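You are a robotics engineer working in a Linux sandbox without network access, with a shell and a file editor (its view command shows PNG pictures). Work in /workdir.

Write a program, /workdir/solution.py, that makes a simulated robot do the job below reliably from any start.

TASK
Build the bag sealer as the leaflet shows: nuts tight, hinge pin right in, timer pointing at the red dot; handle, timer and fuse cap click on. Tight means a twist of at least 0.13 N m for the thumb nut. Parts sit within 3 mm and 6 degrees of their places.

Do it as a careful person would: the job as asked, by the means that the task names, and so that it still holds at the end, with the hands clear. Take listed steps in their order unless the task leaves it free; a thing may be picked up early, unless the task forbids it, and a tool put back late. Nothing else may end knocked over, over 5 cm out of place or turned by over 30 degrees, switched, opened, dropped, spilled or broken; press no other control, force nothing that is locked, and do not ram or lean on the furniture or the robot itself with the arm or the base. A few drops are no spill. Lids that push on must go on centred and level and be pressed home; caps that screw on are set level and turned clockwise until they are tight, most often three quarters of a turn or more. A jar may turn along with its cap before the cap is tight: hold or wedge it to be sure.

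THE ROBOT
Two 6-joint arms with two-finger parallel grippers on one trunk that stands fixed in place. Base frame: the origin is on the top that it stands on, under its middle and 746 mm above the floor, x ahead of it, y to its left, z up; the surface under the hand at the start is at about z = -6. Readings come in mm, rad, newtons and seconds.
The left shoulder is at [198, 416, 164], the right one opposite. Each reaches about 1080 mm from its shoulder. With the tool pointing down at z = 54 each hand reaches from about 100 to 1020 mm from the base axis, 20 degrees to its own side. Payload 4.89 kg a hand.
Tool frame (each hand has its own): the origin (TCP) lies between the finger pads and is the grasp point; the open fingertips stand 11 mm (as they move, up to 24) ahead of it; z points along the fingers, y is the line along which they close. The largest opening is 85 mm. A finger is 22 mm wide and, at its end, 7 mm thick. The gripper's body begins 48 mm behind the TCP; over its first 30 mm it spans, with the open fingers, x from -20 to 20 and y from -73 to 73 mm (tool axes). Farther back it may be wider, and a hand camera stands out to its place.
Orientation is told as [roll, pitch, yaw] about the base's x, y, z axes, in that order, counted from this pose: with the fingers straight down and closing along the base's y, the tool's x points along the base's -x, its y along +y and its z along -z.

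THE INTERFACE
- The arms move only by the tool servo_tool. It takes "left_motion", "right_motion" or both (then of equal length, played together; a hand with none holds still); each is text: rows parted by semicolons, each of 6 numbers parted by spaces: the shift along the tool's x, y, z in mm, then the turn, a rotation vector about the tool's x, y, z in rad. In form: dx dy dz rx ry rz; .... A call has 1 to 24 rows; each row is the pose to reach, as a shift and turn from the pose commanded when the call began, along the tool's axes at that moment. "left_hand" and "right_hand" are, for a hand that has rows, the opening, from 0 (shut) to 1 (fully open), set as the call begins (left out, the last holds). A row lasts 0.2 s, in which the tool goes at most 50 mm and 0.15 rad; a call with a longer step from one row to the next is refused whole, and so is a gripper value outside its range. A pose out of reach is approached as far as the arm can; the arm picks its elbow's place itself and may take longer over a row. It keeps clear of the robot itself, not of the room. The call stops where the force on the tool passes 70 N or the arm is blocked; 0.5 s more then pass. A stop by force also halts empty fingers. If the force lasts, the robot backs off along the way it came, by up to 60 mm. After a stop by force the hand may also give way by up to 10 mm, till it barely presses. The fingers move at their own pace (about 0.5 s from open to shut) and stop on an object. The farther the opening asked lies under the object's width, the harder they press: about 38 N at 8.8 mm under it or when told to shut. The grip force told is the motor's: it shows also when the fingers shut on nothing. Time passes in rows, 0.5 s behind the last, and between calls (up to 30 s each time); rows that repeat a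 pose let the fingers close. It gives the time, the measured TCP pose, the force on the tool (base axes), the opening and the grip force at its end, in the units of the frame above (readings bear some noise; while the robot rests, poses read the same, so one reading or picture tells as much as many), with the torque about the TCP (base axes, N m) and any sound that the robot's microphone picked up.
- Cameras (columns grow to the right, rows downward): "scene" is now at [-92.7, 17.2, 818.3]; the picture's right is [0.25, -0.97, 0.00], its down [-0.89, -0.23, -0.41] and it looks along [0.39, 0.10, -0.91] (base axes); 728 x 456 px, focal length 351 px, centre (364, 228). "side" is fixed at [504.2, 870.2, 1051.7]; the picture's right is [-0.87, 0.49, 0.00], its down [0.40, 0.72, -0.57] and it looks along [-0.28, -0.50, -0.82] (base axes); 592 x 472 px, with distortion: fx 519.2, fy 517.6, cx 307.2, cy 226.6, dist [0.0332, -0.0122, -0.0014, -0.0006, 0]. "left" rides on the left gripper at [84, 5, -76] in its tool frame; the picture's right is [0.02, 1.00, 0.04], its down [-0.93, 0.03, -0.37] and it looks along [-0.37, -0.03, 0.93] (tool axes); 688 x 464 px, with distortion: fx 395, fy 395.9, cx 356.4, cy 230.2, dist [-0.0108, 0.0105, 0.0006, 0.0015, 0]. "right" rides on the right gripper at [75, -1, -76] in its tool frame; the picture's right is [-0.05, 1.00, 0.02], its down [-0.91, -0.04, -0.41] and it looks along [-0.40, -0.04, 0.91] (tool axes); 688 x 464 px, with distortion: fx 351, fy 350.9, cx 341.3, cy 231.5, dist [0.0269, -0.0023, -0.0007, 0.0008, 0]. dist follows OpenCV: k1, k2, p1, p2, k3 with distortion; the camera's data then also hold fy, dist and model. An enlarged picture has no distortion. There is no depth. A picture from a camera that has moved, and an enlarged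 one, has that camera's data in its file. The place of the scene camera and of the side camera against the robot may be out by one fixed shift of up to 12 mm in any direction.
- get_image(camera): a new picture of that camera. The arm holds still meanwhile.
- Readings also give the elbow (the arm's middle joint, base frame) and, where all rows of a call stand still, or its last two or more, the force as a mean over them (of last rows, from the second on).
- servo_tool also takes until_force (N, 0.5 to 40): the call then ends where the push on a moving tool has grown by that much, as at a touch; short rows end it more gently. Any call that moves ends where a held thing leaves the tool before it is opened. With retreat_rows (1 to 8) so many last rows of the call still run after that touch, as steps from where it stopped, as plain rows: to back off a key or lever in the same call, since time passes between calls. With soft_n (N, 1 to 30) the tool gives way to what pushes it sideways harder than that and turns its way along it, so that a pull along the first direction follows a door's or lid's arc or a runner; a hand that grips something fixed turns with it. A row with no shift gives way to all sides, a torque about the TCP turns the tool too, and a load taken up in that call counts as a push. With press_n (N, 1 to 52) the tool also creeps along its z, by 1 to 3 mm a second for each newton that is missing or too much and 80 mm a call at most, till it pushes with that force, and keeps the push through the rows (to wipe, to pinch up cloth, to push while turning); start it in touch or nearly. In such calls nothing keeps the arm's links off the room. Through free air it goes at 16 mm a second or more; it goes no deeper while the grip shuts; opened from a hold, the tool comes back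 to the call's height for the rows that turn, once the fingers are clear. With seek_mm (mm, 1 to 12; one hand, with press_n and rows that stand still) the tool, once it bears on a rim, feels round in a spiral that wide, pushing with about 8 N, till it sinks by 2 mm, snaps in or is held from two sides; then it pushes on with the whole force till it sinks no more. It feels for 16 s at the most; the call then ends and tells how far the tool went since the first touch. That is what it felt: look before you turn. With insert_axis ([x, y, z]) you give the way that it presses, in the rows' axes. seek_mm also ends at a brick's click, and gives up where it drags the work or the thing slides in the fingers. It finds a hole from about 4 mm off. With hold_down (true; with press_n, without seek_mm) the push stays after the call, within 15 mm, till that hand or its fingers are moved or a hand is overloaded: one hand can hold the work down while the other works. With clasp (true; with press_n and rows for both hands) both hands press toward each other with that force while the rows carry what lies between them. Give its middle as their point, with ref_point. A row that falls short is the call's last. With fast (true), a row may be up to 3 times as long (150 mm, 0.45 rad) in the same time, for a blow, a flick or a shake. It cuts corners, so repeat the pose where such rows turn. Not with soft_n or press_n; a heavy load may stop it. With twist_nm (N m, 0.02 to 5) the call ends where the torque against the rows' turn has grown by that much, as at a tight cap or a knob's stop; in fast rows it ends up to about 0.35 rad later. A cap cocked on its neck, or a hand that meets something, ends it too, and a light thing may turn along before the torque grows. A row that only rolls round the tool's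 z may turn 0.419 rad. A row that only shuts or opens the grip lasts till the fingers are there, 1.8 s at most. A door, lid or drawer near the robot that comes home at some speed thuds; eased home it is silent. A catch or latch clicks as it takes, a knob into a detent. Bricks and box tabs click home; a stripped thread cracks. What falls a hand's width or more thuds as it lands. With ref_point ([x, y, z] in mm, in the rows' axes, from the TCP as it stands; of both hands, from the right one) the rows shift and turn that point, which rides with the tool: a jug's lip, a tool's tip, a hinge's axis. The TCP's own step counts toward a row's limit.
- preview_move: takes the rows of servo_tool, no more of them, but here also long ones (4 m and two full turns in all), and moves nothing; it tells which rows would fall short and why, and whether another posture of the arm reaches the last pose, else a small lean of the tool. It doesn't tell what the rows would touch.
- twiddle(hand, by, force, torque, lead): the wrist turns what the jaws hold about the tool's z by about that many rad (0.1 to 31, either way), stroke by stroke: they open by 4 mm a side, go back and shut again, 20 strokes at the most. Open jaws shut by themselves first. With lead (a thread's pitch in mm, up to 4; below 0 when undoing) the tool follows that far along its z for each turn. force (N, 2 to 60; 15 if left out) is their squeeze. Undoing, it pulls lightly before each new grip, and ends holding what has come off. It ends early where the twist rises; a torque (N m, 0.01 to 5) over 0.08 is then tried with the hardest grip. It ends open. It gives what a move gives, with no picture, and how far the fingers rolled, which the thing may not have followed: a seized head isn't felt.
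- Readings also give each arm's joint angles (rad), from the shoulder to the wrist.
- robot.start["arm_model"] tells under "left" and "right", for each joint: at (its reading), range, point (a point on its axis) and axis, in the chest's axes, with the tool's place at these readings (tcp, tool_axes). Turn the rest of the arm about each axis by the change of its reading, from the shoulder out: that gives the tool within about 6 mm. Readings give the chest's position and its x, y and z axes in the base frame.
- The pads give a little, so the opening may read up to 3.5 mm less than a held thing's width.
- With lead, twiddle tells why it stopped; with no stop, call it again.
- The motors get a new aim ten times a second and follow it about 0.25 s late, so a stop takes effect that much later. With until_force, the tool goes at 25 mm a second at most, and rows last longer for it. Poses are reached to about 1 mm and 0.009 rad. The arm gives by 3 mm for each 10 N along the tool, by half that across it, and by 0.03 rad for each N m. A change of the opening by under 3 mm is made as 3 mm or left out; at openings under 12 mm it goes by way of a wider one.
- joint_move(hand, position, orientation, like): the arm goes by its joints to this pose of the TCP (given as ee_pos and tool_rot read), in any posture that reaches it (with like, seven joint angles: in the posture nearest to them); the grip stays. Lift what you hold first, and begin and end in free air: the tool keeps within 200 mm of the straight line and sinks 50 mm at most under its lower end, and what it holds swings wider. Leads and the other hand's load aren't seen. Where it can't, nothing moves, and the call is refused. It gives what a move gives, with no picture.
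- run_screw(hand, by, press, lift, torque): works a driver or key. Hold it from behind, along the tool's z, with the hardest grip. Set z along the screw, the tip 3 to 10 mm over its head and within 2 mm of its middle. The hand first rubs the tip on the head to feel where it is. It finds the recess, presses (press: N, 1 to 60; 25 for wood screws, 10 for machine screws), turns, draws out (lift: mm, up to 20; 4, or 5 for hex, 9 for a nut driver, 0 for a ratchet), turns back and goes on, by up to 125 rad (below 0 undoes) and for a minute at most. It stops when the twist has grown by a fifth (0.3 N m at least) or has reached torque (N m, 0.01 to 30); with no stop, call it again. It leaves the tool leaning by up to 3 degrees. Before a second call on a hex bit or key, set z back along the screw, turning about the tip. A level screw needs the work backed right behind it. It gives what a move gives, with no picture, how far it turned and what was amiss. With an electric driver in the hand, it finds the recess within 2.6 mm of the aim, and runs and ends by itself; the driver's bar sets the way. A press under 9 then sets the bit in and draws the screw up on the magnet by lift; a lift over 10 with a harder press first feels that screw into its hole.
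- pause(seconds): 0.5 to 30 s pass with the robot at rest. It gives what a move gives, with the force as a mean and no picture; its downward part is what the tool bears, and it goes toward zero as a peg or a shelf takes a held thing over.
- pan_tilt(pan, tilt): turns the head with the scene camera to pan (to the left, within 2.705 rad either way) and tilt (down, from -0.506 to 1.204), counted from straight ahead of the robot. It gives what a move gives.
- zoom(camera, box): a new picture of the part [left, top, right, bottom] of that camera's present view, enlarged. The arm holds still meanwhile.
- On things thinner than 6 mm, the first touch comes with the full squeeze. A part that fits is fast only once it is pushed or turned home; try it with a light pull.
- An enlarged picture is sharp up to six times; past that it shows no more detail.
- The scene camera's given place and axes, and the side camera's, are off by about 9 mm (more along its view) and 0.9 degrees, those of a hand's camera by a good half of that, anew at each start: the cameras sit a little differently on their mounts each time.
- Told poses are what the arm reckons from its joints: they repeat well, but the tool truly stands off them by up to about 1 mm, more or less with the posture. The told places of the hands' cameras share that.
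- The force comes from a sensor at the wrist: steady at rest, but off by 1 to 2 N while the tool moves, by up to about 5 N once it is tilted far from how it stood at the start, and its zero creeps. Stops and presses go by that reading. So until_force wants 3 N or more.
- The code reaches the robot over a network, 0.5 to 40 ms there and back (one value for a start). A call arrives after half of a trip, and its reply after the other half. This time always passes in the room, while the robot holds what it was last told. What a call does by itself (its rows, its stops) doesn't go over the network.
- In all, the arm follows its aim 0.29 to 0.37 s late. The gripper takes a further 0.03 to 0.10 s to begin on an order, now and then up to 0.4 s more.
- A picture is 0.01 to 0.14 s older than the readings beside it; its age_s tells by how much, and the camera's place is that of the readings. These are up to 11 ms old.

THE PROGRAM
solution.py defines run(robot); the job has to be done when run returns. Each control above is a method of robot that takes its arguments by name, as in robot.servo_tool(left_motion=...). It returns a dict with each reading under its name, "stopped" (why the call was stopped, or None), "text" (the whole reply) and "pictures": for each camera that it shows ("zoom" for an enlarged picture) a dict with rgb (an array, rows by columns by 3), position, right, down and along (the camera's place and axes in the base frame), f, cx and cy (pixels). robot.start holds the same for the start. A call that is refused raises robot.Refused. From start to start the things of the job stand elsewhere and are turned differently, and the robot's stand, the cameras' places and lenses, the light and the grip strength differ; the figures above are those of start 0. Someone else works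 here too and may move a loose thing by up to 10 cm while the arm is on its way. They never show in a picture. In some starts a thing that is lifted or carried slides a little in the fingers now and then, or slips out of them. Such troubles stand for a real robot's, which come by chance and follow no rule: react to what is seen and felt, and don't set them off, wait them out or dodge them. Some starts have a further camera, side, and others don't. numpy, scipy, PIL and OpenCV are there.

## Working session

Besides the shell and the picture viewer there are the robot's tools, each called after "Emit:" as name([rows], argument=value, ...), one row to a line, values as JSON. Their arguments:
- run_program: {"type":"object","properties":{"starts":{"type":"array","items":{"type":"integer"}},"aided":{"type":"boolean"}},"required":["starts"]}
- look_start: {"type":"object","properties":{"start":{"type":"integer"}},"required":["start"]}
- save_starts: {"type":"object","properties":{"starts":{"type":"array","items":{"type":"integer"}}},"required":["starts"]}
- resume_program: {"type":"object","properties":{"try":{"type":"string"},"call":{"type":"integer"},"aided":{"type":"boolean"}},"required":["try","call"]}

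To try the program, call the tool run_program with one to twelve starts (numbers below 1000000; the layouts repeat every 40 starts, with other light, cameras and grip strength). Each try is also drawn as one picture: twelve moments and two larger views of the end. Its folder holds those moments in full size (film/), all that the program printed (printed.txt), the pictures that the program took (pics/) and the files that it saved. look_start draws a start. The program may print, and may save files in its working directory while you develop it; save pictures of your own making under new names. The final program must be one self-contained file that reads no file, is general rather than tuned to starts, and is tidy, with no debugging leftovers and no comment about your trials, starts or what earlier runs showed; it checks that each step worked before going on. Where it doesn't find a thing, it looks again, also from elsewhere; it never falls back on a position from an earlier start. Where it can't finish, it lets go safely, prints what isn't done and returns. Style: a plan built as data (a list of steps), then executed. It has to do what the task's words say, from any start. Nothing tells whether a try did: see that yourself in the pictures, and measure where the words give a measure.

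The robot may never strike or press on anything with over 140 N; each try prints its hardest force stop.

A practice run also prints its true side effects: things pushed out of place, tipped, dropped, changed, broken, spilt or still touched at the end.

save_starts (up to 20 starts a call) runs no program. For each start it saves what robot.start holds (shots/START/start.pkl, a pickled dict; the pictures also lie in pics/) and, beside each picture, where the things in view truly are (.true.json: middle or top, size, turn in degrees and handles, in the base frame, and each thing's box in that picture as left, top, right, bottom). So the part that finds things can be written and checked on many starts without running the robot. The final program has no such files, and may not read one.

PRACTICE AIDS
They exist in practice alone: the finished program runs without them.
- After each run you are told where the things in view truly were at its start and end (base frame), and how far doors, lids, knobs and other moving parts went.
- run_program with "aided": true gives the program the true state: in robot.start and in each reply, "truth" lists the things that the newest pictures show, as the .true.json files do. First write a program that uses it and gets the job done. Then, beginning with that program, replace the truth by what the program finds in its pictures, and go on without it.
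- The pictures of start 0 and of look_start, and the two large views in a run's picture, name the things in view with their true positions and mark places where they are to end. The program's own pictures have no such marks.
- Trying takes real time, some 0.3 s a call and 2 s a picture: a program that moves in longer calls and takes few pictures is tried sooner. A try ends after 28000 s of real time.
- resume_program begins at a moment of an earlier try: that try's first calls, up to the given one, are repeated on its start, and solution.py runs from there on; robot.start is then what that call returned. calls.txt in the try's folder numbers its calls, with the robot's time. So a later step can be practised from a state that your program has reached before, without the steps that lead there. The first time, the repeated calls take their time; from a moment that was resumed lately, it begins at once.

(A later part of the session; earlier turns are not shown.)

Emit:
run_program(starts=[400,430,433,434,435,436,438,414,415,416,420,421])

```text
start 400: the program ran to its end; ended at 841 s after 571 calls; force stops 0; side effects: none; picture: runs/020_start400/film.png
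truly, at the start (base frame, mm): sealer body middle [275.0, 157.0, 42.0], turned 40.0 degrees; insulating bar middle [192.0, -113.0, 15.0], turned -6.0 degrees; heating strip middle [356.0, 377.0, 12.0], turned -172.0 degrees; non-stick cover middle [201.0, -178.0, 12.0], turned -14.0 degrees; clamp strip middle [364.0, 464.0, 12.0], turned -178.0 degrees; clamp strip middle [355.0, 419.0, 12.0], turned 5.0 degrees; ceramic fuse middle [373.0, 509.0, 17.0], turned -130.0 degrees; pressure arm middle [171.0, -275.0, 25.0], turned -6.0 degrees; hinge pin middle [487.0, 493.0, 9.0], turned -91.0 degrees; thumb nut middle [225.0, 452.0, 8.0], turned 21.0 degrees; thumb nut middle [261.0, 565.0, 8.0], turned -123.0 degrees; thumb nut middle [288.0, 538.0, 8.0], turned -158.0 degrees; thumb nut middle [249.0, 580.0, 8.0], turned 26.0 degrees; fuse cap middle [446.0, 537.0, 13.0], turned -167.0 degrees; timer knob middle [504.0, 413.0, 11.0], turned -68.0 degrees; arm handle middle [514.0, 555.0, 17.0], turned 16.0 degrees
truly, at the end (base frame, mm): sealer body middle [275.0, 157.0, 42.0], turned 40.0 degrees; insulating bar middle [245.0, 156.0, 47.0], turned 40.0 degrees; heating strip middle [630.0, 519.0, -4.0], turned 88.0 degrees; non-stick cover middle [201.0, -178.0, 12.0], turned -14.0 degrees; clamp strip middle [364.0, 464.0, 12.0], turned -178.0 degrees; clamp strip middle [355.0, 419.0, 12.0], turned 5.0 degrees; ceramic fuse middle [373.0, 509.0, 17.0], turned -130.0 degrees; pressure arm middle [171.0, -275.0, 25.0], turned -6.0 degrees; hinge pin middle [487.0, 493.0, 9.0], turned -91.0 degrees; thumb nut middle [225.0, 452.0, 8.0], turned 21.0 degrees; thumb nut middle [261.0, 565.0, 8.0], turned -123.0 degrees; thumb nut middle [288.0, 538.0, 8.0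], turned -158.0 degrees; thumb nut middle [249.0, 580.0, 8.0], turned 26.0 degrees; fuse cap middle [446.0, 537.0, 13.0], turned -167.0 degrees; timer knob middle [504.0, 413.0, 11.0], turned -68.0 degrees; arm handle middle [514.0, 555.0, 17.0], turned 16.0 degrees
heating strip: an end stands 5.5 mm high
heating strip: it lies otherwise than it seemed
heating strip: it lies otherwise than it seemed
heating strip: it has swung in the fingers
heating strip: it bears 4 mm short of its seat
heating strip: it bears 4 mm short of its seat
heating strip: an end stands 5.7 mm high
heating strip: it lies otherwise than it seemed
heating strip: it bears 6 mm short of its seat
heating strip: it has swung in the fingers
heating strip: it is no longer where it was seen
heating strip: it bears 9 mm short of its seat
heating strip: it has slid in the fingers
Not done: heating strip, non-stick cover, clamp strip, clamp strip, thumb nut, thumb nut, thumb nut, thumb nut, ceramic fuse, fuse cap, timer knob, pressure arm, hinge pin, arm handle

start 430: the program ran to its end; ended at 1919 s after 970 calls; force stops 0; side effects: none; picture: runs/020_start430/film.png
truly, at the start (base frame, mm): sealer body middle [310.0, 104.0, 48.0], turned 156.0 degrees; insulating bar middle [248.0, -84.0, 21.0], turned 168.0 degrees; heating strip middle [353.0, 296.0, 18.0], turned -3.0 degrees; non-stick cover middle [232.0, -158.0, 18.0], turned -12.0 degrees; clamp strip middle [377.0, 378.0, 19.0], turned -13.0 degrees; clamp strip middle [363.0, 336.0, 19.0], turned -9.0 degrees; ceramic fuse middle [387.0, 414.0, 23.0], turned 66.0 degrees; pressure arm middle [148.0, -239.0, 29.0], turned 1.0 degrees; hinge pin middle [504.0, 374.0, 15.0], turned -107.0 degrees; thumb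 nut middle [196.0, 408.0, 5.0], turned -146.0 degrees; thumb nut middle [299.0, 520.0, 14.0], turned 159.0 degrees; thumb nut middle [318.0, 445.0, 14.0], turned -66.0 degrees; thumb nut middle [362.0, 494.0, 14.0], turned -158.0 degrees; fuse cap middle [296.0, 466.0, 20.0], turned 127.0 degrees; timer knob middle [443.0, 415.0, 17.0], turned 23.0 degrees; arm handle middle [428.0, 548.0, 15.0], turned 41.0 degrees
truly, at the end (base frame, mm): sealer body middle [308.0, 103.0, 48.0], turned 156.0 degrees; insulating bar middle [322.0, 76.0, 54.0], turned 156.0 degrees; heating strip middle [322.0, 76.0, 62.0], turned -24.0 degrees; non-stick cover middle [322.0, 76.0, 58.0], turned -24.0 degrees; clamp strip middle [312.0, 55.0, 59.0], turned -24.0 degrees; clamp strip middle [332.0, 98.0, 59.0], turned -24.0 degrees; ceramic fuse middle [436.0, 92.0, 70.0], turned 8.0 degrees; pressure arm middle [305.0, 84.0, 83.0], turned 156.0 degrees; hinge pin middle [196.0, 138.0, 82.0], turned 156.0 degrees; thumb nut middle [252.0, 82.0, 67.0], turned 107.0 degrees; thumb nut middle [373.0, 28.0, 67.0], turned 176.0 degrees; thumb nut middle [392.0, 71.0, 67.0], turned 99.0 degrees; thumb nut middle [272.0, 125.0, 67.0], turned -54.0 degrees; fuse cap middle [436.0, 91.0, 77.0], turned -125.0 degrees; timer knob middle [345.0, 127.0, 64.0], turned 156.0 degrees; arm handle middle [400.0, 41.0, 108.0], turned -63.0 degrees
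The bag sealer is built.

start 433: the program ran to its end; ended at 1773 s after 970 calls; force stops 0; side effects: none; picture: runs/020_start433/film.png
truly, at the start (base frame, mm): sealer body middle [381.0, 41.0, 49.0], turned 29.0 degrees; insulating bar middle [329.0, -238.0, 20.0], turned 1.0 degrees; heating strip middle [358.0, 246.0, 17.0], turned 7.0 degrees; non-stick cover middle [315.0, -317.0, 16.0], turned -9.0 degrees; clamp strip middle [339.0, 334.0, 17.0], turned -178.0 degrees; clamp strip middle [353.0, 291.0, 17.0], turned 2.0 degrees; pressure arm middle [374.0, -208.0, 19.0], turned 171.0 degrees; hinge pin middle [466.0, 391.0, 13.0], turned -79.0 degrees; thumb nut middle [233.0, 381.0, 12.0], turned 85.0 degrees; thumb nut middle [220.0, 425.0, 12.0], turned 13.0 degrees; thumb nut middle [393.0, 373.0, 12.0], turned 64.0 degrees; thumb nut middle [293.0, 414.0, 12.0], turned -84.0 degrees; fuse cap middle [270.0, 220.0, 18.0], turned -74.0 degrees; timer knob middle [227.0, 276.0, 15.0], turned -178.0 degrees; arm handle middle [423.0, 434.0, 22.0], turned -102.0 degrees; leaflet middle [660.0, -14.0, 130.0], turned -89.0 degrees
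truly, at the end (base frame, mm): sealer body middle [381.0, 42.0, 49.0], turned 29.0 degrees; insulating bar middle [349.0, 48.0, 54.0], turned 29.0 degrees; heating strip middle [349.0, 48.0, 63.0], turned 29.0 degrees; non-stick cover middle [349.0, 48.0, 59.0], turned 29.0 degrees; clamp strip middle [337.0, 70.0, 59.0], turned -151.0 degrees; clamp strip middle [361.0, 26.0, 59.0], turned 28.0 degrees; ceramic fuse middle [289.0, -58.0, 71.0], turned -176.0 degrees; pressure arm middle [367.0, 57.0, 85.0], turned 29.0 degrees; hinge pin middle [482.0, 115.0, 84.0], turned 29.0 degrees; thumb nut middle [398.0, 103.0, 68.0], turned -27.0 degrees; thumb nut middle [276.0, 36.0, 68.0], turned -69.0 degrees; thumb nut middle [300.0, -8.0, 68.0], turned -103.0 degrees; thumb nut middle [422.0, 59.0, 68.0], turned -143.0 degrees; fuse cap middle [289.0, -58.0, 79.0], turned -107.0 degrees; timer knob middle [377.0, -4.0, 65.0], turned 29.0 degrees; arm handle middle [271.0, 3.0, 111.0], turned -90.0 degrees
thumb nut: the fingers met something beside it
The bag sealer is built.

start 434: the program ran to its end; ended at 1837 s after 979 calls; force stops 0; side effects: none; picture: runs/020_start434/film.png
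truly, at the start (base frame, mm): sealer body middle [327.0, -222.0, 48.0], turned -9.0 degrees; insulating bar middle [292.0, -428.0, 21.0], turned 170.0 degrees; heating strip middle [358.0, 29.0, 17.0], turned 9.0 degrees; non-stick cover middle [311.0, -499.0, 17.0], turned -5.0 degrees; clamp strip middle [353.0, 115.0, 18.0], turned 7.0 degrees; clamp strip middle [353.0, 73.0, 18.0], turned -172.0 degrees; ceramic fuse middle [355.0, 165.0, 22.0], turned 137.0 degrees; pressure arm middle [291.0, -599.0, 30.0], turned -11.0 degrees; hinge pin middle [474.0, 168.0, 14.0], turned -82.0 degrees; thumb nut middle [228.0, 170.0, 13.0], turned 85.0 degrees; thumb nut middle [204.0, 214.0, 13.0], turned -15.0 degrees; thumb nut middle [411.0, 190.0, 13.0], turned 121.0 degrees; thumb nut middle [262.0, 179.0, 13.0], turned 136.0 degrees; fuse cap middle [423.0, 236.0, 19.0], turned -44.0 degrees; timer knob middle [490.0, 89.0, 16.0], turned -93.0 degrees; arm handle middle [497.0, 249.0, 22.0], turned -57.0 degrees
truly, at the end (base frame, mm): sealer body middle [326.0, -220.0, 48.0], turned -9.0 degrees; insulating bar middle [306.0, -197.0, 54.0], turned 171.0 degrees; heating strip middle [305.0, -197.0, 62.0], turned -9.0 degrees; non-stick cover middle [306.0, -197.0, 58.0], turned -9.0 degrees; clamp strip middle [309.0, -173.0, 59.0], turned -9.0 degrees; clamp strip middle [302.0, -221.0, 59.0], turned 171.0 degrees; ceramic fuse middle [197.0, -243.0, 70.0], turned 172.0 degrees; pressure arm middle [325.0, -200.0, 84.0], turned -9.0 degrees; hinge pin middle [448.0, -225.0, 82.0], turned -10.0 degrees; thumb nut middle [234.0, -211.0, 68.0], turned -136.0 degrees; thumb nut middle [242.0, -163.0, 68.0], turned -2.0 degrees; thumb nut middle [376.0,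 -184.0, 68.0], turned 76.0 degrees; thumb nut middle [369.0, -232.0, 68.0], turned 168.0 degrees; fuse cap middle [197.0, -243.0, 79.0], turned 5.0 degrees; timer knob middle [296.0, -254.0, 64.0], turned -9.0 degrees; arm handle middle [219.0, -183.0, 109.0], turned -8.0 degrees
clamp strip: it has slipped out of the fingers
The bag sealer is built.

start 435: the program ran to its end; ended at 1836 s after 1005 calls; force stops 0; side effects: none; picture: runs/020_start435/film.png
truly, at the start (base frame, mm): sealer body middle [297.0, -107.0, 42.0], turned -178.0 degrees; insulating bar middle [327.0, -305.0, 15.0], turned -176.0 degrees; heating strip middle [391.0, 89.0, 11.0], turned -6.0 degrees; non-stick cover middle [333.0, -373.0, 11.0], turned 11.0 degrees; clamp strip middle [375.0, 179.0, 12.0], turned -168.0 degrees; clamp strip middle [385.0, 135.0, 12.0], turned -175.0 degrees; ceramic fuse middle [350.0, 235.0, 16.0], turned 63.0 degrees; pressure arm middle [303.0, -546.0, 2.0], turned -165.0 degrees; hinge pin middle [503.0, 226.0, 8.0], turned -82.0 degrees; thumb nut middle [246.0, 228.0, 7.0], turned -27.0 degrees; thumb nut middle [228.0, 274.0, 7.0], turned -7.0 degrees; thumb nut middle [277.0, 268.0, 7.0], turned 59.0 degrees; thumb nut middle [374.0, 331.0, -2.0], turned 73.0 degrees; fuse cap middle [499.0, 121.0, 13.0], turned 148.0 degrees; timer knob middle [398.0, 287.0, 10.0], turned 70.0 degrees; arm handle middle [443.0, 337.0, 8.0], turned 47.0 degrees
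truly, at the end (base frame, mm): sealer body middle [296.0, -107.0, 42.0], turned -178.0 degrees; insulating bar middle [322.0, -125.0, 47.0], turned -178.0 degrees; heating strip middle [321.0, -125.0, 55.0], turned 2.0 degrees; non-stick cover middle [321.0, -126.0, 52.0], turned 2.0 degrees; clamp strip middle [322.0, -150.0, 52.0], turned -178.0 degrees; clamp strip middle [320.0, -102.0, 52.0], turned -178.0 degrees; ceramic fuse middle [418.0, -61.0, 64.0], turned 46.0 degrees; pressure arm middle [302.0, -127.0, 77.0], turned -178.0 degrees; hinge pin middle [179.0, -125.0, 76.0], turned -179.0 degrees; thumb nut middle [387.0, -99.0, 61.0], turned -179.0 degrees; thumb nut middle [253.0, -104.0, 61.0], turned -177.0 degrees; thumb nut middle [255.0, -152.0, 61.0], turned -109.0 degrees; thumb nut middle [389.0, -147.0, 61.0], turned -131.0 degrees; fuse cap middle [418.0, -61.0, 71.0], turned 27.0 degrees; timer knob middle [319.0, -69.0, 58.0], turned -179.0 degrees; arm handle middle [408.0, -124.0, 102.0], turned 106.0 degrees
The bag sealer is built.

start 436: the program ran to its end; ended at 920 s after 584 calls; force stops 0; side effects: none; picture: runs/020_start436/film.png
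truly, at the start (base frame, mm): sealer body middle [335.0, -19.0, 45.0], turned -167.0 degrees; insulating bar middle [280.0, -201.0, 19.0], turned 168.0 degrees; heating strip middle [369.0, 223.0, 16.0], turned 179.0 degrees; non-stick cover middle [291.0, -267.0, 16.0], turned -10.0 degrees; clamp strip middle [370.0, 303.0, 16.0], turned -4.0 degrees; clamp strip middle [372.0, 258.0, 16.0], turned 174.0 degrees; ceramic fuse middle [364.0, 334.0, 21.0], turned 31.0 degrees; pressure arm middle [288.0, -406.0, 18.0], turned -13.0 degrees; hinge pin middle [500.0, 330.0, 12.0], turned -92.0 degrees; thumb nut middle [210.0, 395.0, 3.0], turned -132.0 degrees; thumb nut middle [297.0, 386.0, 11.0], turned -132.0 degrees; thumb nut middle [327.0, 358.0, 11.0], turned 164.0 degrees; thumb nut middle [362.0, 450.0, 3.0], turned 23.0 degrees; fuse cap middle [435.0, 395.0, 17.0], turned 40.0 degrees; timer knob middle [249.0, 424.0, 14.0], turned -77.0 degrees; arm handle middle [501.0, 199.0, 21.0], turned -53.0 degrees
truly, at the end (base frame, mm): sealer body middle [335.0, -22.0, 45.0], turned -166.0 degrees; insulating bar middle [362.0, -35.0, 50.0], turned -166.0 degrees; heating strip middle [369.0, 223.0, 16.0], turned 179.0 degrees; non-stick cover middle [291.0, -267.0, 16.0], turned -10.0 degrees; clamp strip middle [370.0, 303.0, 16.0], turned -4.0 degrees; clamp strip middle [372.0, 258.0, 16.0], turned 174.0 degrees; ceramic fuse middle [364.0, 334.0, 21.0], turned 31.0 degrees; pressure arm middle [288.0, -406.0, 18.0], turned -13.0 degrees; hinge pin middle [500.0, 330.0, 12.0], turned -92.0 degrees; thumb nut middle [210.0, 395.0, 3.0], turned -132.0 degrees; thumb nut middle [297.0, 386.0, 11.0], turned -132.0 degrees; thumb nut middle [327.0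, 358.0, 11.0], turned 164.0 degrees; thumb nut middle [362.0, 450.0, 3.0], turned 23.0 degrees; fuse cap middle [435.0, 395.0, 17.0], turned 40.0 degrees; timer knob middle [249.0, 424.0, 14.0], turned -77.0 degrees; arm handle middle [501.0, 199.0, 21.0], turned -53.0 degrees
heating strip: the fingers closed to 3.7 mm, not to 12.6
heating strip: the fingers closed to 3.7 mm, not to 12.6
heating strip: the fingers closed to 3.7 mm, not to 12.6
heating strip: it is no longer where it was seen
heating strip: it was not found
heating strip: it was not found
heating strip: neither hand can get at the heating strip
heating strip: neither hand can get at the heating strip
heating strip: neither hand can get at the heating strip
heating strip: neither hand can get at the heating strip
heating strip: neither hand can get at the heating strip
heating strip: neither hand can get at the heating strip
heating strip: neither hand can get at the heating strip
Not done: heating strip, non-stick cover, clamp strip, clamp strip, thumb nut, thumb nut, thumb nut, thumb nut, ceramic fuse, fuse cap, timer knob, pressure arm, hinge pin, arm handle

start 438: the program ran to its end; ended at 1843 s after 991 calls; force stops 0; side effects: none; picture: runs/020_start438/film.png
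truly, at the start (base frame, mm): sealer body middle [323.0, -183.0, 46.0], turned -29.0 degrees; insulating bar middle [318.0, -387.0, 18.0], turned 175.0 degrees; heating strip middle [317.0, 86.0, 15.0], turned -170.0 degrees; non-stick cover middle [307.0, -458.0, 15.0], turned 1.0 degrees; clamp strip middle [301.0, 173.0, 15.0], turned 12.0 degrees; clamp strip middle [311.0, 128.0, 15.0], turned -168.0 degrees; ceramic fuse middle [286.0, 206.0, 20.0], turned -107.0 degrees; pressure arm middle [271.0, -573.0, 26.0], turned -174.0 degrees; hinge pin middle [425.0, 230.0, 11.0], turned -80.0 degrees; thumb nut middle [164.0, 223.0, 10.0], turned 7.0 degrees; thumb nut middle [187.0, 257.0, 10.0], turned -77.0 degrees; thumb nut middle [252.0, 235.0, 10.0], turned 64.0 degrees; thumb nut middle [294.0, 286.0, 10.0], turned -141.0 degrees; fuse cap middle [165.0, 174.0, 16.0], turned 16.0 degrees; timer knob middle [473.0, 63.0, 4.0], turned 42.0 degrees; arm handle middle [454.0, 133.0, 20.0], turned 85.0 degrees
truly, at the end (base frame, mm): sealer body middle [322.0, -183.0, 46.0], turned -29.0 degrees; insulating bar middle [310.0, -154.0, 52.0], turned 151.0 degrees; heating strip middle [310.0, -154.0, 60.0], turned 151.0 degrees; non-stick cover middle [310.0, -155.0, 56.0], turned -29.0 degrees; clamp strip middle [322.0, -132.0, 57.0], turned -29.0 degrees; clamp strip middle [298.0, -175.0, 57.0], turned 151.0 degrees; ceramic fuse middle [192.0, -160.0, 69.0], turned -156.0 degrees; pressure arm middle [328.0, -163.0, 82.0], turned -29.0 degrees; hinge pin middle [436.0, -229.0, 81.0], turned -28.0 degrees; thumb nut middle [238.0, -142.0, 66.0], turned -27.0 degrees; thumb nut middle [359.0, -208.0, 66.0], turned 174.0 degrees; thumb nut middle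 [382.0, -165.0, 66.0], turned -101.0 degrees; thumb nut middle [262.0, -99.0, 66.0], turned 63.0 degrees; fuse cap middle [191.0, -160.0, 76.0], turned 61.0 degrees; timer knob middle [282.0, -205.0, 62.0], turned -29.0 degrees; arm handle middle [233.0, -111.0, 108.0], turned 126.0 degrees
thumb nut: the fingers closed to 8.3 mm, not to 17.2
thumb nut: it is no longer where it was seen
The bag sealer is built.

start 414: the program ran to its end; ended at 678 s after 451 calls; force stops 0; side effects: none; picture: runs/020_start414/film.png
truly, at the start (base frame, mm): sealer body middle [331.0, -158.0, 47.0], turned 110.0 degrees; insulating bar middle [340.0, -383.0, 19.0], turned -174.0 degrees; heating strip middle [353.0, 74.0, 16.0], turned 21.0 degrees; non-stick cover middle [317.0, -473.0, 16.0], turned -3.0 degrees; clamp strip middle [339.0, 168.0, 16.0], turned 24.0 degrees; clamp strip middle [347.0, 127.0, 16.0], turned 32.0 degrees; ceramic fuse middle [310.0, 213.0, 21.0], turned -47.0 degrees; pressure arm middle [227.0, -592.0, 27.0], turned -163.0 degrees; hinge pin middle [466.0, 216.0, 13.0], turned -82.0 degrees; thumb nut middle [223.0, 107.0, 12.0], turned 174.0 degrees; thumb nut middle [184.0, 295.0, 3.0], turned -169.0 degrees; thumb nut middle [229.0, 227.0, 12.0], turned 173.0 degrees; thumb nut middle [263.0, 250.0, 12.0], turned 157.0 degrees; fuse cap middle [328.0, 249.0, 17.0], turned 107.0 degrees; timer knob middle [368.0, 245.0, 14.0], turned -36.0 degrees; arm handle middle [489.0, 153.0, 21.0], turned -13.0 degrees
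truly, at the end (base frame, mm): sealer body middle [330.0, -158.0, 47.0], turned 110.0 degrees; insulating bar middle [320.0, -188.0, 53.0], turned 110.0 degrees; heating strip middle [333.0, -189.0, 56.0], turned -71.0 degrees; non-stick cover middle [317.0, -473.0, 16.0], turned -3.0 degrees; clamp strip middle [339.0, 168.0, 16.0], turned 24.0 degrees; clamp strip middle [347.0, 127.0, 16.0], turned 32.0 degrees; ceramic fuse middle [310.0, 213.0, 21.0], turned -47.0 degrees; pressure arm middle [227.0, -592.0, 27.0], turned -163.0 degrees; hinge pin middle [466.0, 216.0, 13.0], turned -82.0 degrees; thumb nut middle [223.0, 107.0, 12.0], turned 174.0 degrees; thumb nut middle [184.0, 295.0, 3.0], turned -169.0 degrees; thumb nut middle [229.0, 227.0, 12.0], turned 173.0 degrees; thumb nut middle [263.0, 250.0, 12.0], turned 157.0 degrees; fuse cap middle [328.0, 249.0, 17.0], turned 107.0 degrees; timer knob middle [368.0, 245.0, 14.0], turned -36.0 degrees; arm handle middle [489.0, 153.0, 21.0], turned -13.0 degrees
heating strip: it lies 8 mm beside its place
heating strip: it lies otherwise than it seemed
heating strip: the fingers closed to 5.1 mm, not to 13.4
heating strip: it is no longer where it was seen
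heating strip: the fingers closed to 0.0 mm, not to 5.5
heating strip: the fingers closed to 0.0 mm, not to 5.5
heating strip: the fingers closed to 0.0 mm, not to 5.5
heating strip: it is no longer where it was seen
heating strip: the fingers closed to 0.0 mm, not to 5.5
heating strip: the fingers closed to 0.0 mm, not to 5.5
heating strip: the fingers closed to 0.0 mm, not to 5.5
heating strip: the fingers closed to 0.0 mm, not to 5.5
Not done: heating strip, non-stick cover, clamp strip, clamp strip, thumb nut, thumb nut, thumb nut, thumb nut, ceramic fuse, fuse cap, timer knob, pressure arm, hinge pin, arm handle

start 415: the program ran to its end; ended at 1701 s after 947 calls; force stops 0; side effects: none; picture: runs/020_start415/film.png
truly, at the start (base frame, mm): sealer body middle [327.0, -158.0, 44.0], turned -120.0 degrees; insulating bar middle [358.0, -401.0, 17.0], turned -162.0 degrees; heating strip middle [321.0, 77.0, 13.0], turned -162.0 degrees; non-stick cover middle [371.0, -478.0, 13.0], turned 23.0 degrees; clamp strip middle [293.0, 162.0, 14.0], turned -165.0 degrees; clamp strip middle [307.0, 124.0, 14.0], turned -168.0 degrees; ceramic fuse middle [269.0, 209.0, 19.0], turned 64.0 degrees; pressure arm middle [395.0, -549.0, 26.0], turned 16.0 degrees; hinge pin middle [409.0, 229.0, 10.0], turned -74.0 degrees; thumb nut middle [167.0, 143.0, 9.0], turned -76.0 degrees; thumb nut middle [197.0, 215.0, 9.0], turned 112.0 degrees; thumb nut middle [237.0, 200.0, 9.0], turned -74.0 degrees; thumb nut middle [179.0, 273.0, 0.0], turned 180.0 degrees; fuse cap middle [156.0, 7.0, 6.0], turned -15.0 degrees; timer knob middle [327.0, 290.0, 12.0], turned 135.0 degrees; arm handle middle [441.0, 292.0, 10.0], turned -116.0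 degrees
truly, at the end (base frame, mm): sealer body middle [327.0, -158.0, 44.0], turned -120.0 degrees; heating strip middle [356.0, -147.0, 58.0], turned -120.0 degrees; non-stick cover middle [355.0, -147.0, 54.0], turned 60.0 degrees; clamp strip middle [376.0, -159.0, 55.0], turned 60.0 degrees; clamp strip middle [334.0, -134.0, 55.0], turned -120.0 degrees; ceramic fuse middle [352.0, -30.0, 66.0], turned 83.0 degrees; pressure arm middle [346.0, -164.0, 80.0], turned -120.0 degrees; hinge pin middle [279.0, -269.0, 78.0], turned -120.0 degrees; thumb nut middle [369.0, -76.0, 64.0], turned -130.0 degrees; thumb nut middle [301.0, -193.0, 64.0], turned 21.0 degrees; thumb nut middle [342.0, -218.0, 64.0], turned 86.0 degrees; thumb nut middle [411.0, -101.0, 64.0], turned 97.0 degrees; fuse cap middle [352.0, -30.0, 74.0], turned 79.0 degrees; timer knob middle [306.0, -118.0, 60.0], turned -120.0 degrees; arm handle middle [400.0, -72.0, 105.0], turned 172.0 degrees; arm board middle [374.0, -487.0, 9.0], turned -67.0 degrees
The bag sealer is built.

start 416: the program ran to its end; ended at 1811 s after 935 calls; force stops 0; side effects: none; picture: runs/020_start416/film.png
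truly, at the start (base frame, mm): sealer body middle [323.0, -26.0, 46.0], turned 11.0 degrees; insulating bar middle [304.0, -273.0, 20.0], turned -6.0 degrees; heating strip middle [367.0, 154.0, 16.0], turned 0.0 degrees; non-stick cover middle [296.0, -347.0, 16.0], turned -6.0 degrees; clamp strip middle [377.0, 236.0, 17.0], turned -15.0 degrees; clamp strip middle [371.0, 197.0, 17.0], turned 170.0 degrees; ceramic fuse middle [393.0, 273.0, 21.0], turned -149.0 degrees; pressure arm middle [183.0, -271.0, 27.0], turned -98.0 degrees; hinge pin middle [504.0, 249.0, 13.0], turned -99.0 degrees; thumb nut middle [195.0, 335.0, 4.0], turned -80.0 degrees; thumb nut middle [276.0, 324.0, 12.0], turned -17.0 degrees; thumb nut middle [317.0, 310.0, 12.0], turned 27.0 degrees; thumb nut middle [324.0, 383.0, 4.0], turned -145.0 degrees; fuse cap middle [427.0, 285.0, 18.0], turned 176.0 degrees; timer knob middle [515.0, 172.0, 15.0], turned -136.0 degrees; arm handle middle [378.0, 349.0, 21.0], turned -151.0 degrees
truly, at the end (base frame, mm): sealer body middle [322.0, -25.0, 46.0], turned 11.0 degrees; insulating bar middle [296.0, -11.0, 52.0], turned 11.0 degrees; heating strip middle [296.0, -11.0, 60.0], turned 11.0 degrees; non-stick cover middle [296.0, -11.0, 56.0], turned 11.0 degrees; clamp strip middle [292.0, 12.0, 57.0], turned 11.0 degrees; clamp strip middle [300.0, -34.0, 57.0], turned -169.0 degrees; ceramic fuse middle [212.0, -88.0, 68.0], turned -102.0 degrees; pressure arm middle [315.0, -8.0, 81.0], turned 11.0 degrees; hinge pin middle [434.0, 10.0, 79.0], turned 11.0 degrees; thumb nut middle [365.0, -22.0, 65.0], turned -53.0 degrees; thumb nut middle [356.0, 25.0, 65.0], turned 54.0 degrees; thumb nut middle [235.0, -46.0, 65.0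], turned 77.0 degrees; thumb nut middle [227.0, 0.0, 65.0], turned -175.0 degrees; fuse cap middle [212.0, -88.0, 75.0], turned -124.0 degrees; timer knob middle [306.0, -65.0, 62.0], turned 11.0 degrees; arm handle middle [213.0, -28.0, 105.0], turned 179.0 degrees
thumb nut: the fingers met something beside it
The bag sealer is built.

start 420: the program ran to its end; ended at 1682 s after 956 calls; force stops 0; side effects: none; picture: runs/020_start420/film.png
truly, at the start (base frame, mm): sealer body middle [309.0, 47.0, 45.0], turned 175.0 degrees; insulating bar middle [311.0, -198.0, 18.0], turned 169.0 degrees; heating strip middle [412.0, 288.0, 15.0], turned 5.0 degrees; non-stick cover middle [316.0, -260.0, 15.0], turned -9.0 degrees; clamp strip middle [424.0, 370.0, 15.0], turned 3.0 degrees; clamp strip middle [416.0, 329.0, 15.0], turned -178.0 degrees; ceramic fuse middle [418.0, 419.0, 20.0], turned 110.0 degrees; pressure arm middle [299.0, -342.0, 29.0], turned -9.0 degrees; hinge pin middle [549.0, 381.0, 12.0], turned -99.0 degrees; thumb nut middle [258.0, 452.0, 2.0], turned 81.0 degrees; thumb nut middle [270.0, 486.0, 2.0], turned -42.0 degrees; thumb nut middle [390.0, 439.0, 11.0], turned 59.0 degrees; thumb nut middle [373.0, 522.0, 2.0], turned 68.0 degrees; fuse cap middle [287.0, 410.0, 16.0], turned 137.0 degrees; timer knob middle [244.0, 366.0, 5.0], turned -169.0 degrees; arm handle middle [556.0, 302.0, 20.0], turned 133.0 degrees
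truly, at the end (base frame, mm): sealer body middle [309.0, 47.0, 45.0], turned 175.0 degrees; insulating bar middle [330.0, 27.0, 50.0], turned 175.0 degrees; heating strip middle [331.0, 27.0, 58.0], turned -5.0 degrees; non-stick cover middle [330.0, 26.0, 54.0], turned -5.0 degrees; clamp strip middle [328.0, 3.0, 55.0], turned -5.0 degrees; clamp strip middle [333.0, 50.0, 55.0], turned 175.0 degrees; ceramic fuse middle [432.0, 77.0, 66.0], turned 73.0 degrees; pressure arm middle [313.0, 28.0, 79.0], turned 175.0 degrees; hinge pin middle [193.0, 44.0, 78.0], turned 175.0 degrees; thumb nut middle [263.0, 9.0, 63.0], turned -28.0 degrees; thumb nut middle [268.0, 56.0, 63.0], turned -95.0 degrees; thumb nut middle [398.0, 44.0, 63.0], turned -14.0 degrees; thumb nut middle [393.0, -2.0, 63.0], turned -48.0 degrees; fuse cap middle [431.0, 78.0, 73.0], turned 112.0 degrees; timer knob middle [335.0, 82.0, 60.0], turned 174.0 degrees; arm handle middle [415.0, 19.0, 103.0], turned 141.0 degrees
timer knob: it is no longer where it was seen
The bag sealer is built.

start 421: the program ran to its end; ended at 1657 s after 926 calls; force stops 0; side effects: none; picture: runs/020_start421/film.png
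truly, at the start (base frame, mm): sealer body middle [302.0, -22.0, 43.0], turned -169.0 degrees; insulating bar middle [374.0, -265.0, 15.0], turned -169.0 degrees; heating strip middle [270.0, 141.0, 12.0], turned -156.0 degrees; non-stick cover middle [367.0, -350.0, 12.0], turned 4.0 degrees; clamp strip middle [229.0, 221.0, 12.0], turned 23.0 degrees; clamp strip middle [251.0, 175.0, 12.0], turned 18.0 degrees; pressure arm middle [369.0, -422.0, 25.0], turned 11.0 degrees; hinge pin middle [332.0, 306.0, 9.0], turned -63.0 degrees; thumb nut middle [144.0, 130.0, 8.0], turned -98.0 degrees; thumb nut middle [83.0, 239.0, 8.0], turned -121.0 degrees; thumb nut middle [140.0, 252.0, 8.0], turned -159.0 degrees; fuse cap middle [300.0, 346.0, 13.0], turned 178.0 degrees; timer knob middle [258.0, 332.0, 11.0], turned -105.0 degrees; arm handle middle [109.0, 167.0, 17.0], turned 125.0 degrees; leaflet middle [622.0, -18.0, 126.0], turned -80.0 degrees; small parts board middle [235.0, 230.0, 2.0], turned -63.0 degrees
truly, at the end (base frame, mm): sealer body middle [302.0, -22.0, 43.0], turned -169.0 degrees; insulating bar middle [329.0, -36.0, 49.0], turned -169.0 degrees; heating strip middle [330.0, -36.0, 57.0], turned -169.0 degrees; non-stick cover middle [330.0, -36.0, 54.0], turned 11.0 degrees; clamp strip middle [335.0, -60.0, 54.0], turned 11.0 degrees; clamp strip middle [325.0, -11.0, 54.0], turned 11.0 degrees; ceramic fuse middle [416.0, 45.0, 65.0], turned 58.0 degrees; pressure arm middle [311.0, -40.0, 79.0], turned -169.0 degrees; hinge pin middle [186.0, -59.0, 78.0], turned -169.0 degrees; thumb nut middle [392.0, 1.0, 63.0], turned 150.0 degrees; thumb nut middle [258.0, -25.0, 63.0], turned -90.0 degrees; thumb nut middle [267.0, -73.0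, 63.0], turned 65.0 degrees; thumb nut middle [401.0, -47.0, 63.0], turned 90.0 degrees; fuse cap middle [416.0, 45.0, 73.0], turned 131.0 degrees; timer knob middle [318.0, 21.0, 59.0], turned -168.0 degrees; arm handle middle [417.0, -19.0, 104.0], turned 154.0 degrees
The bag sealer is built.
```

```bash
cd /workdir; for s in 400 414; do echo "=== $s"; sed -n '/======= 1 /,$p' runs/020_start$s/log.txt | grep -v "   pic" | awk '/PRINT/{n++} n<1||(n==1&&/PRINT/)' | grep -v "n=2 " | cut -c1-165; done
```

```text
=== 400
======= 1 heating strip t 283.8 call 200 real 439
  misfit [244.22 152.12 -44.26 211.3   39.92 -44.37] [  0.01   0.03 -32.7 ]
  misfit [244.22 152.12 -44.26 211.3   39.92 -44.37] [  0.01   0.03 -32.7 ]
choice heating strip 32.389 left 22 (array([103.85,   0.  ,   1.2 ]), array([ 0.,  0., -1.]))
   #201 t=290.2 servo hand=60.0 l n=22 p=[466.2,451.8,118.9] r=[-0.499,0.002,0.134] F=[0.7,-0.1,-0.1] T=[0.01,0.08,-0.03] gap=60.5/0.0 
   #204 t=291.9 servo l n=5 p=[458.7,391.2,89.0] r=[0.002,0.0,0.133] F=[-0.1,0.3,0.1] T=[-0.02,0.01,-0.02] gap=60.5/0.1 
pick fit 0.652 0.709 0.674 790 [ 0.31 -0.43 -0.11  0.05 -0.41  0.2 ] z 15.038 sag 0.0
   #213 t=300.1 servo hand=3.93 l n=3 p=[458.9,390.8,32.8] r=[0.002,-0.007,0.133] F=[-0.5,-0.3,0.3] T=[0.03,-0.06,0.02] gap=13.3/28.8 
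   #214 t=302.3 servo until_force=9 l n=4 p=[458.6,390.6,68.7] r=[0.002,-0.007,0.133] F=[0.3,0.0,-0.7] T=[0.02,0.03,-0.02] gap=13.3/29.8 
   #215 t=304.3 servo r n=6 p=[472.1,24.5,264.4] r=[-0.002,0.0,2.449] F=[0.8,0.5,-0.5] T=[-0.11,0.11,-0.03] gap=85.3/0.0 
   #216 t=309.8 servo l n=24 p=[215.6,103.7,173.9] r=[0.003,0.0,-2.121] F=[0.3,0.2,-0.1] T=[-0.01,0.06,-0.03] gap=13.3/29.8 
   #217 t=311.5 servo l n=5 p=[164.8,89.3,122.6] r=[0.003,0.001,-2.444] F=[0.0,0.0,0.2] T=[0.01,0.0,0.0] gap=13.3/28.8 
   #218 t=313.8 servo hand=85.0 r n=7 p=[291.9,85.4,186.2] r=[-0.004,-0.548,2.36] F=[-1.4,0.3,0.1] T=[-0.05,-0.19,-0.06] gap=85.3/0.1 
  body right 0.72 2967 [ 0.01 -0.08  0.14  0.02 -0.01 -0.01]
  part 0.736 0.725 1084 [-0.32 -0.31 -0.59  0.06  0.29  0.03] 0.0
   #223 t=315.8 servo l n=4 p=[165.0,89.5,87.0] r=[0.002,-0.004,-2.444] F=[0.0,-0.1,0.3] T=[0.02,0.02,0.01] gap=13.3/29.3 
  body right 0.702 2962 [ 0.18 -0.    0.23  0.04 -0.05 -0.05]
  part 0.732 0.722 1084 [ 1.23 -0.27 -0.33 -0.06 -0.36 -0.87] 0.0
   #233 t=323.6 servo until_force=5 l n=5 p=[164.5,89.7,80.7] r=[0.007,0.003,-2.457] F=[1.2,-0.2,-0.4] T=[-0.04,0.02,-0.01] gap=13.3/29.4 stopped in row 5 (left hand
STUCK heating strip 5.206
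   #234 t=325.9 servo l n=8 p=[164.7,89.4,79.8] r=[0.004,0.003,-2.457] F=[3.2,0.3,0.5] T=[-0.05,-0.04,-0.01] gap=13.3/29.8 
SET IN heating strip short 2.16 height 3.306
   #236 t=328.9 servo hand=20.0 l n=3 p=[164.7,89.6,78.7] r=[0.007,0.003,-2.457] F=[-0.2,0.3,0.4] T=[-0.03,-0.01,0.0] gap=20.2/0.1 
   #237 t=330.2 servo l n=3 p=[163.2,90.3,112.8] r=[0.007,0.003,-2.457] F=[0.3,-0.3,-0.3] T=[0.06,0.06,-0.03] gap=20.2/0.1 
   #238 t=332.3 servo r n=6 p=[472.1,24.4,264.7] r=[0.0,0.002,2.325] F=[0.3,1.1,0.0] T=[-0.18,0.02,-0.01] gap=85.3/0.1 
   #239 t=337.8 servo hand=85.0 l n=24 p=[291.5,154.5,220.1] r=[0.0,0.356,-0.52] F=[-0.4,-0.4,0.1] T=[0.04,-0.07,-0.06] gap=85.3/0.1 
   #240 t=338.6 servo hand=85.0 l n=1 p=[291.4,154.1,221.0] r=[0.002,0.356,-0.52] F=[-0.2,-0.5,0.1] T=[0.05,-0.05,-0.06] gap=85.3/0.1 
   #241 t=340.9 servo hand=85.0 r n=7 p=[329.8,42.7,220.8] r=[-0.005,-0.544,2.365] F=[-1.0,-0.6,1.0] T=[0.02,-0.2,-0.08] gap=85.3/0.1 
  body right 0.762 3033 [ 0.39  0.01  0.36  0.03 -0.02 -0.04]
  body left 0.713 3581 [ 0.17  0.11 -0.02  0.    0.    0.01]
  part 0.673 0.653 2926 [-0.15 -1.18 -0.37 -1.8  -0.28  0.24] 0.0
  misfit [-0.49 -3.12  6.91 -0.37  0.16  0.69] [-0.01 -1.72 -0.91]
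   #250 t=345.0 servo hand=0.0 l n=8 p=[304.6,207.6,103.4] r=[0.007,0.007,-0.342] F=[-0.2,-0.2,0.0] T=[0.04,-0.03,0.0] gap=0.0/32.0 
   #256 t=352.9 servo until_force=6 l n=10 p=[305.4,207.8,83.8] r=[0.0,0.002,-0.342] F=[-0.2,0.2,2.0] T=[0.01,-0.02,0.0] gap=0.0/31.6 stopped in row 9 (left hand): t
   #257 t=353.8 servo l n=1 p=[305.4,207.8,83.7] r=[0.0,0.002,-0.342] F=[-1.3,0.3,6.5] T=[0.05,0.0,0.0] gap=0.0/29.5 
   #258 t=354.6 servo l n=1 p=[305.4,207.8,83.6] r=[0.002,-0.002,-0.342] F=[0.6,1.4,8.9] T=[0.07,-0.06,-0.01] gap=0.0/30.3 
   #259 t=355.6 servo l n=1 p=[305.5,207.6,83.3] r=[0.0,0.002,-0.344] F=[-3.4,1.4,14.8] T=[0.02,0.04,-0.01] gap=0.0/29.8 
   #260 t=356.4 servo l n=1 p=[305.0,207.4,83.7] r=[0.0,0.002,-0.342] F=[-0.2,0.0,3.8] T=[0.04,-0.02,0.0] gap=0.0/32.2 
PRESS 10 5.508 0
   #262 t=359.5 servo r n=6 p=[471.8,24.9,265.3] r=[-0.002,0.007,2.463] F=[0.2,0.9,-0.1] T=[-0.15,0.03,-0.02] gap=85.3/0.0 
   #263 t=362.8 servo hand=0.0 l n=13 p=[183.3,105.8,103.6] r=[0.0,0.0,-0.869] F=[0.1,-0.3,0.2] T=[0.07,0.02,0.0] gap=0.0/32.1 
   #266 t=367.7 servo until_force=6 l n=10 p=[183.7,105.7,78.9] r=[0.0,0.0,-0.869] F=[0.5,-0.5,1.5] T=[0.08,0.04,0.01] gap=0.0/31.8 stopped in row 10 (left hand): th
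   #267 t=368.6 servo l n=1 p=[183.7,105.7,78.7] r=[0.0,0.0,-0.869] F=[-0.8,0.8,6.1] T=[0.07,0.01,0.02] gap=0.0/30.0 
   #268 t=369.5 servo l n=1 p=[183.7,105.6,78.7] r=[0.0,0.0,-0.869] F=[-1.2,1.6,9.4] T=[0.08,0.05,0.03] gap=0.0/29.7 
   #269 t=370.4 servo l n=1 p=[183.7,105.6,78.9] r=[0.0,0.0,-0.869] F=[0.2,-0.1,1.5] T=[0.03,0.01,0.01] gap=0.0/31.6 
PRESS 10 0.708 0
PRINT heating strip: an end stands 5.5 mm high
=== 414
======= 1 heating strip t 286.9 call 204 real 447
  misfit [ 340.76  -13.08  -44.12  128.48 -227.87  -44.32] [  0.04   0.04 -89.33]
  misfit [ 340.76  -13.08  -44.12  128.48 -227.87  -44.32] [  0.04   0.04 -89.33]
choice heating strip 3.805 left 14 (array([ 0. ,  0. , -3.8]), array([ 0.,  0., -1.]))
   #205 t=293.8 servo hand=60.0 l n=24 p=[346.5,133.1,120.4] r=[-0.499,0.0,0.365] F=[-1.0,0.3,1.0] T=[0.04,-0.13,0.04] gap=60.5/0.0 
   #208 t=295.6 servo l n=5 p=[352.0,74.6,89.8] r=[-0.002,-0.003,0.365] F=[-0.2,0.6,0.6] T=[-0.08,0.0,-0.01] gap=60.5/0.1 
pick fit 0.619 0.689 0.66 1274 [-0.22 -0.2  -0.46  0.02 -0.06  0.09] z 16.742 sag 0.0
   #213 t=299.2 servo until_force=4.5 l n=3 p=[352.4,74.2,34.8] r=[0.002,0.0,0.365] F=[0.2,0.1,1.1] T=[0.0,0.04,0.01] gap=14.1/0.0 
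   #214 t=300.7 servo hand=0.0 l n=3 p=[352.4,74.2,34.8] r=[0.002,-0.002,0.365] F=[-0.1,0.3,0.5] T=[-0.03,-0.01,0.01] gap=4.8/36.7 
   #215 t=302.8 servo until_force=9 l n=4 p=[352.4,74.5,70.6] r=[0.0,-0.002,0.365] F=[-0.2,0.8,-0.1] T=[-0.11,-0.01,-0.01] gap=4.8/37.4 
   #216 t=306.2 servo r n=12 p=[562.6,-385.5,277.2] r=[-0.002,0.002,-1.757] F=[0.1,-0.1,-0.5] T=[0.02,0.05,-0.02] gap=20.8/0.0 
   #217 t=311.6 servo l n=24 p=[320.4,-187.2,152.5] r=[0.0,-0.005,-1.22] F=[0.1,0.9,1.1] T=[-0.13,0.01,0.0] gap=4.8/37.4 
   #218 t=312.5 servo l n=1 p=[320.8,-187.5,127.0] r=[0.0,-0.005,-1.22] F=[0.0,0.6,0.8] T=[-0.08,0.0,-0.01] gap=4.8/37.0 
  body left 0.77 998 [-0.07  0.01  0.01  0.    0.    0.  ]
  part 0.891 0.536 458 [-1.8  -0.29 -1.37 -0.11  3.49 -0.03] 0.0
   #222 t=317.5 servo l n=5 p=[319.9,-184.9,89.1] r=[0.002,-0.066,-1.218] F=[-0.5,0.0,0.3] T=[-0.05,-0.05,0.04] gap=4.8/37.2 
  body left 0.813 888 [ 0.1   0.17  0.09  0.    0.   -0.01]
  poor 0.805 0.136 408
  part 0.805 0.136 408 [ 7.59 -0.03  5.93  0.12 -2.19  0.14] 0.0
   #228 t=324.3 servo until_force=5 l n=6 p=[322.8,-191.9,86.3] r=[0.002,-0.021,-1.218] F=[-0.1,0.5,2.1] T=[0.09,0.06,0.0] gap=4.8/37.1 stopped in row 6 (left hand):
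SET IN heating strip short 0.0 height 1.949
   #229 t=325.6 servo hand=13.0 l n=3 p=[322.8,-191.9,86.3] r=[0.002,-0.021,-1.218] F=[0.0,0.6,0.7] T=[-0.08,0.01,-0.01] gap=12.8/0.1 
   #230 t=326.9 servo l n=3 p=[322.6,-191.2,121.4] r=[0.002,-0.023,-1.218] F=[-0.9,0.9,0.1] T=[-0.12,-0.11,-0.02] gap=12.8/0.0 
  body left 0.787 1195 [-0.19 -0.11  0.08  0.    0.   -0.01]
  poor 0.488 0.295 300
  part 0.791 0.106 1017 [ 9.9  -5.59  4.62 -0.01 -0.14 -0.07] 0.0
  misfit [ 9.89  5.48 -2.75  9.89  5.39 -3.03] [-0.   -0.07  0.02]
   #234 t=331.6 servo l n=8 p=[384.4,35.7,276.4] r=[-0.003,-0.004,-0.857] F=[-0.1,-0.1,0.2] T=[0.03,0.0,0.01] gap=12.8/0.1 
   #235 t=334.1 servo hand=85.0 r n=9 p=[349.9,-205.4,219.4] r=[-0.004,0.349,-1.046] F=[1.2,-1.0,0.1] T=[0.15,0.15,0.02] gap=85.1/0.0 
   #236 t=338.3 servo hand=85.0 l n=17 p=[400.5,-137.1,144.4] r=[0.007,-0.55,-2.756] F=[-0.2,1.4,-1.9] T=[-0.18,0.12,0.11] gap=85.1/0.1 
  body left 0.692 3133 [0.57 0.41 0.98 0.13 0.06 0.03]
  body right 0.585 3465 [ 0.2   0.02 -0.06  0.    0.    0.01]
  poor 0.555 0.232 2903
  part 0.595 0.277 2915 [-1.35 -0.39 -8.25  0.03 -0.02 -0.06] 0.0
  misfit [5.8  5.26 4.5  5.8  4.91 4.3 ] [ 0.   -0.05  0.09]
PRINT heating strip: it lies 8 mm beside its place
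```

```bash
cd /workdir; grep -n "EXAMINED heating\|-> heating" runs/020_start436/log.txt | cut -c1-200; sed -n '/======= 1 /,$p' runs/020_start436/log.txt | grep -v "   pic\|^   #" | head -12 | cut -c1-170; sed -n '/^def catalogue/,/^@data/p' src/g_bench.py; sed -n '/STRIP/,+8p' src/d_parts.py | head -30
```

```text
420:EXAMINED heating strip -> heating strip 0.126 0.096 296 aside
425:EXAMINED heating strip -> heating strip 0.13 0.107 446 aside
437:EXAMINED heating strip -> heating strip 0.575 0.316 1100 aside 4.304 low 57.209 up [ 0. -0.  1.] sag 0.0 shown True 0.47 [0.64, 0.55]
588:EXAMINED heating strip -> heating strip 0.414 0.181 1440 aside 4.149 low 64.532 up [0. 0. 1.] sag 0.0 shown False 0.47 [0.41, 0.42]
662:EXAMINED heating strip -> heating strip 0.127 0.089 350 aside
667:EXAMINED heating strip -> heating strip 0.13 0.106 453 aside
679:EXAMINED heating strip -> heating strip 0.406 0.236 1551 aside 5.705 low 66.963 up [-0.  0. -1.] sag 0.0 shown False 0.47 [0.44, 0.39]
755:EXAMINED heating strip -> heating strip 0.127 0.101 316 aside
760:EXAMINED heating strip -> heating strip 0.121 0.106 555 aside
770:EXAMINED heating strip -> heating strip 0.615 0.587 593 aside 7.454 low 48.187 up [0.01 1.   0.  ] sag 0.0 shown True 0.47 [0.64, 0.63]
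======= 1 heating strip t 281.5 call 216 real 441
find_body right 0.698 1251
follow body [ 0.06 -0.38  0.25  0.    0.   -0.03]
hint heating strip 0.541 [  94.75 -353.32   13.41]
  rivals [('heat', 0.0, 0.13, 296), ('heat', -1.0, 0.12, 334), ('heat', -0.0, 0.11, 316), ('heat', -0.0, 0.12, 302), ('heat', -0.0, 0.1, 314)]
EXAMINED heating strip -> heating strip 0.126 0.096 296 aside
hint heating strip 0.532 [  26.74 -351.75   -2.59]
  rivals [('heat', 1.0, 0.13, 446), ('heat', 1.0, 0.12, 558), ('heat', 1.0, 0.11, 620), ('heat', -1.0, 0.12, 430), ('heat', 0.0, 0.11, 463)]
EXAMINED heating strip -> heating strip 0.13 0.107 446 aside
hint heating strip 0.497 [  18.11 -325.27   13.41]
hint heating strip 0.478 [ -65.56 -316.88   13.41]
hint heating strip 0.458 [ -68.32 -216.59   13.41]
def catalogue(k):
    """The kinds of parts, for a set of k times the usual size."""
    same, either_way = [np.eye(4)], [np.eye(4), turn(PI * EZ)]

    def any_face(twins, height):
        return twins + [shift(z=k * height) @ turn(PI * EX) @ twin for twin in twins]

    strip = long_grasps(k, 0, 5.6, [(-3.8, 0)]) + long_grasps(k, 0, 5.6, [(-3.3, 0)], -EZ, places=(-28, 28))
    for x in (-110 * k, 110 * k):
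        strip += grasps_at((x, 0, 1.2), EZ, EY, k * 13.7, 30)
        strip += [grasp for side in (-1, 1) for grasp in grasps_at((x, -4 * side, 2.5), side * EY, EZ, k * 4.6, 0)]
    rows = [
        ("insulating bar", long_grasps(k, 0, 13.6, [(3, 0), (8, 9)]) + side_grasps(k, 0, 6.8, 11.7),
         any_face(either_way, 12), (-85, 85)),
        ("heating strip", strip, either_way, (-110, 110)),
        ("non-stick cover", long_grasps(k, 0, 21, [(2, 0)]), either_way, (-70, 70)),
        ("clamp strip", long_grasps(k, 0, 13.8, [(0, 0), (1.3, 2)]) + side_grasps(k, 0, 6.9, 6),
         any_face(either_way, 6), (-75, 75)),
        ("pressure arm", long_grasps(k, -3, 19.8, [(12, 0)]) + side_grasps(k, -3, 9.9, 31.8)
         + long_grasps(k, -3, 19.8, [(-24, 0)], -EZ, places=(-28, 28)), same, (-115, 120)),
        ("thumb nut", round_grasps(k, 8.75, 0.5, 11.5, 6), any_face(SPINS, 12), (0,)),
        ("ceramic fuse", round_grasps(k, 3.05, 0.5, 31.5, 16), any_face(SPINS, 32), (0,)),
        ("timer knob", round_grasps(k, 12.9, 0.5, 16, 8), same, (0,)),
        ("fuse cap", round_grasps(k, 10.35, 0.5, 22, 13), SPINS, (0,)),
        ("hinge pin", round_grasps(k, 7, 38.5, 51, 36, usual=90), SPINS, (0,)),
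        ("arm handle", round_grasps(k, 17.95, 17, 26.6, 19), SPINS, (0,)),
    ]
    kinds = {}
    for name, grasps, twins, foci in rows:
        shape = SHAPES[name].scaled(k)
        kinds[name] = Kind(name, shape, grasps, twins, np.array([(k * x, 0, shape.middle[2]) for x in foci]),
                           len(foci) == 1, 2.5 if shape.limp else 9.0)
    return kinds


CAMERA_FRONT = [(x, y, -55) for x in (65, 90, 115) for y in (-28, 0, 28)]


@lru_cache(maxsize=None)
def hand_points(gap):
    """Points all over the fingers and the gripper's body, in the tool's frame."""
    points = [(x, y, -48) for x in (-20, 20) for y in np.linspace(-1, 1, 9) * (gap / 5 + 56)]
    for box in finger_boxes(gap):
        step = 3.7 if box[0, 1] < 15 else 10
        xs, ys = (np.linspace(low, high, int((high - low) / step) + 2) for low, high in box[:2])
        points += [(x, y, box[2, 1] - z) for x in xs for y in ys for z in (0, 5, 12, 24)
                   if z == 0 or x in box[0] or y in box[1]]
    return np.array(points + CAMERA_FRONT, float)


def clearance(points, things, enough=5.0):
    """How near the points come to the things (shape, pose)."""
    least = enough
    for shape, pose in things:
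        local = apply(inverse(pose), points)
        near = (np.abs(local - shape.middle) < np.ptp(shape.corners, axis=0) / 2 + enough).all(1)
        if near.any():
            least = min(least, shape.distance(local[near]).min())
    return least


# ---------------------------------------------------------------- what is where

@dataclass(eq=False)
```

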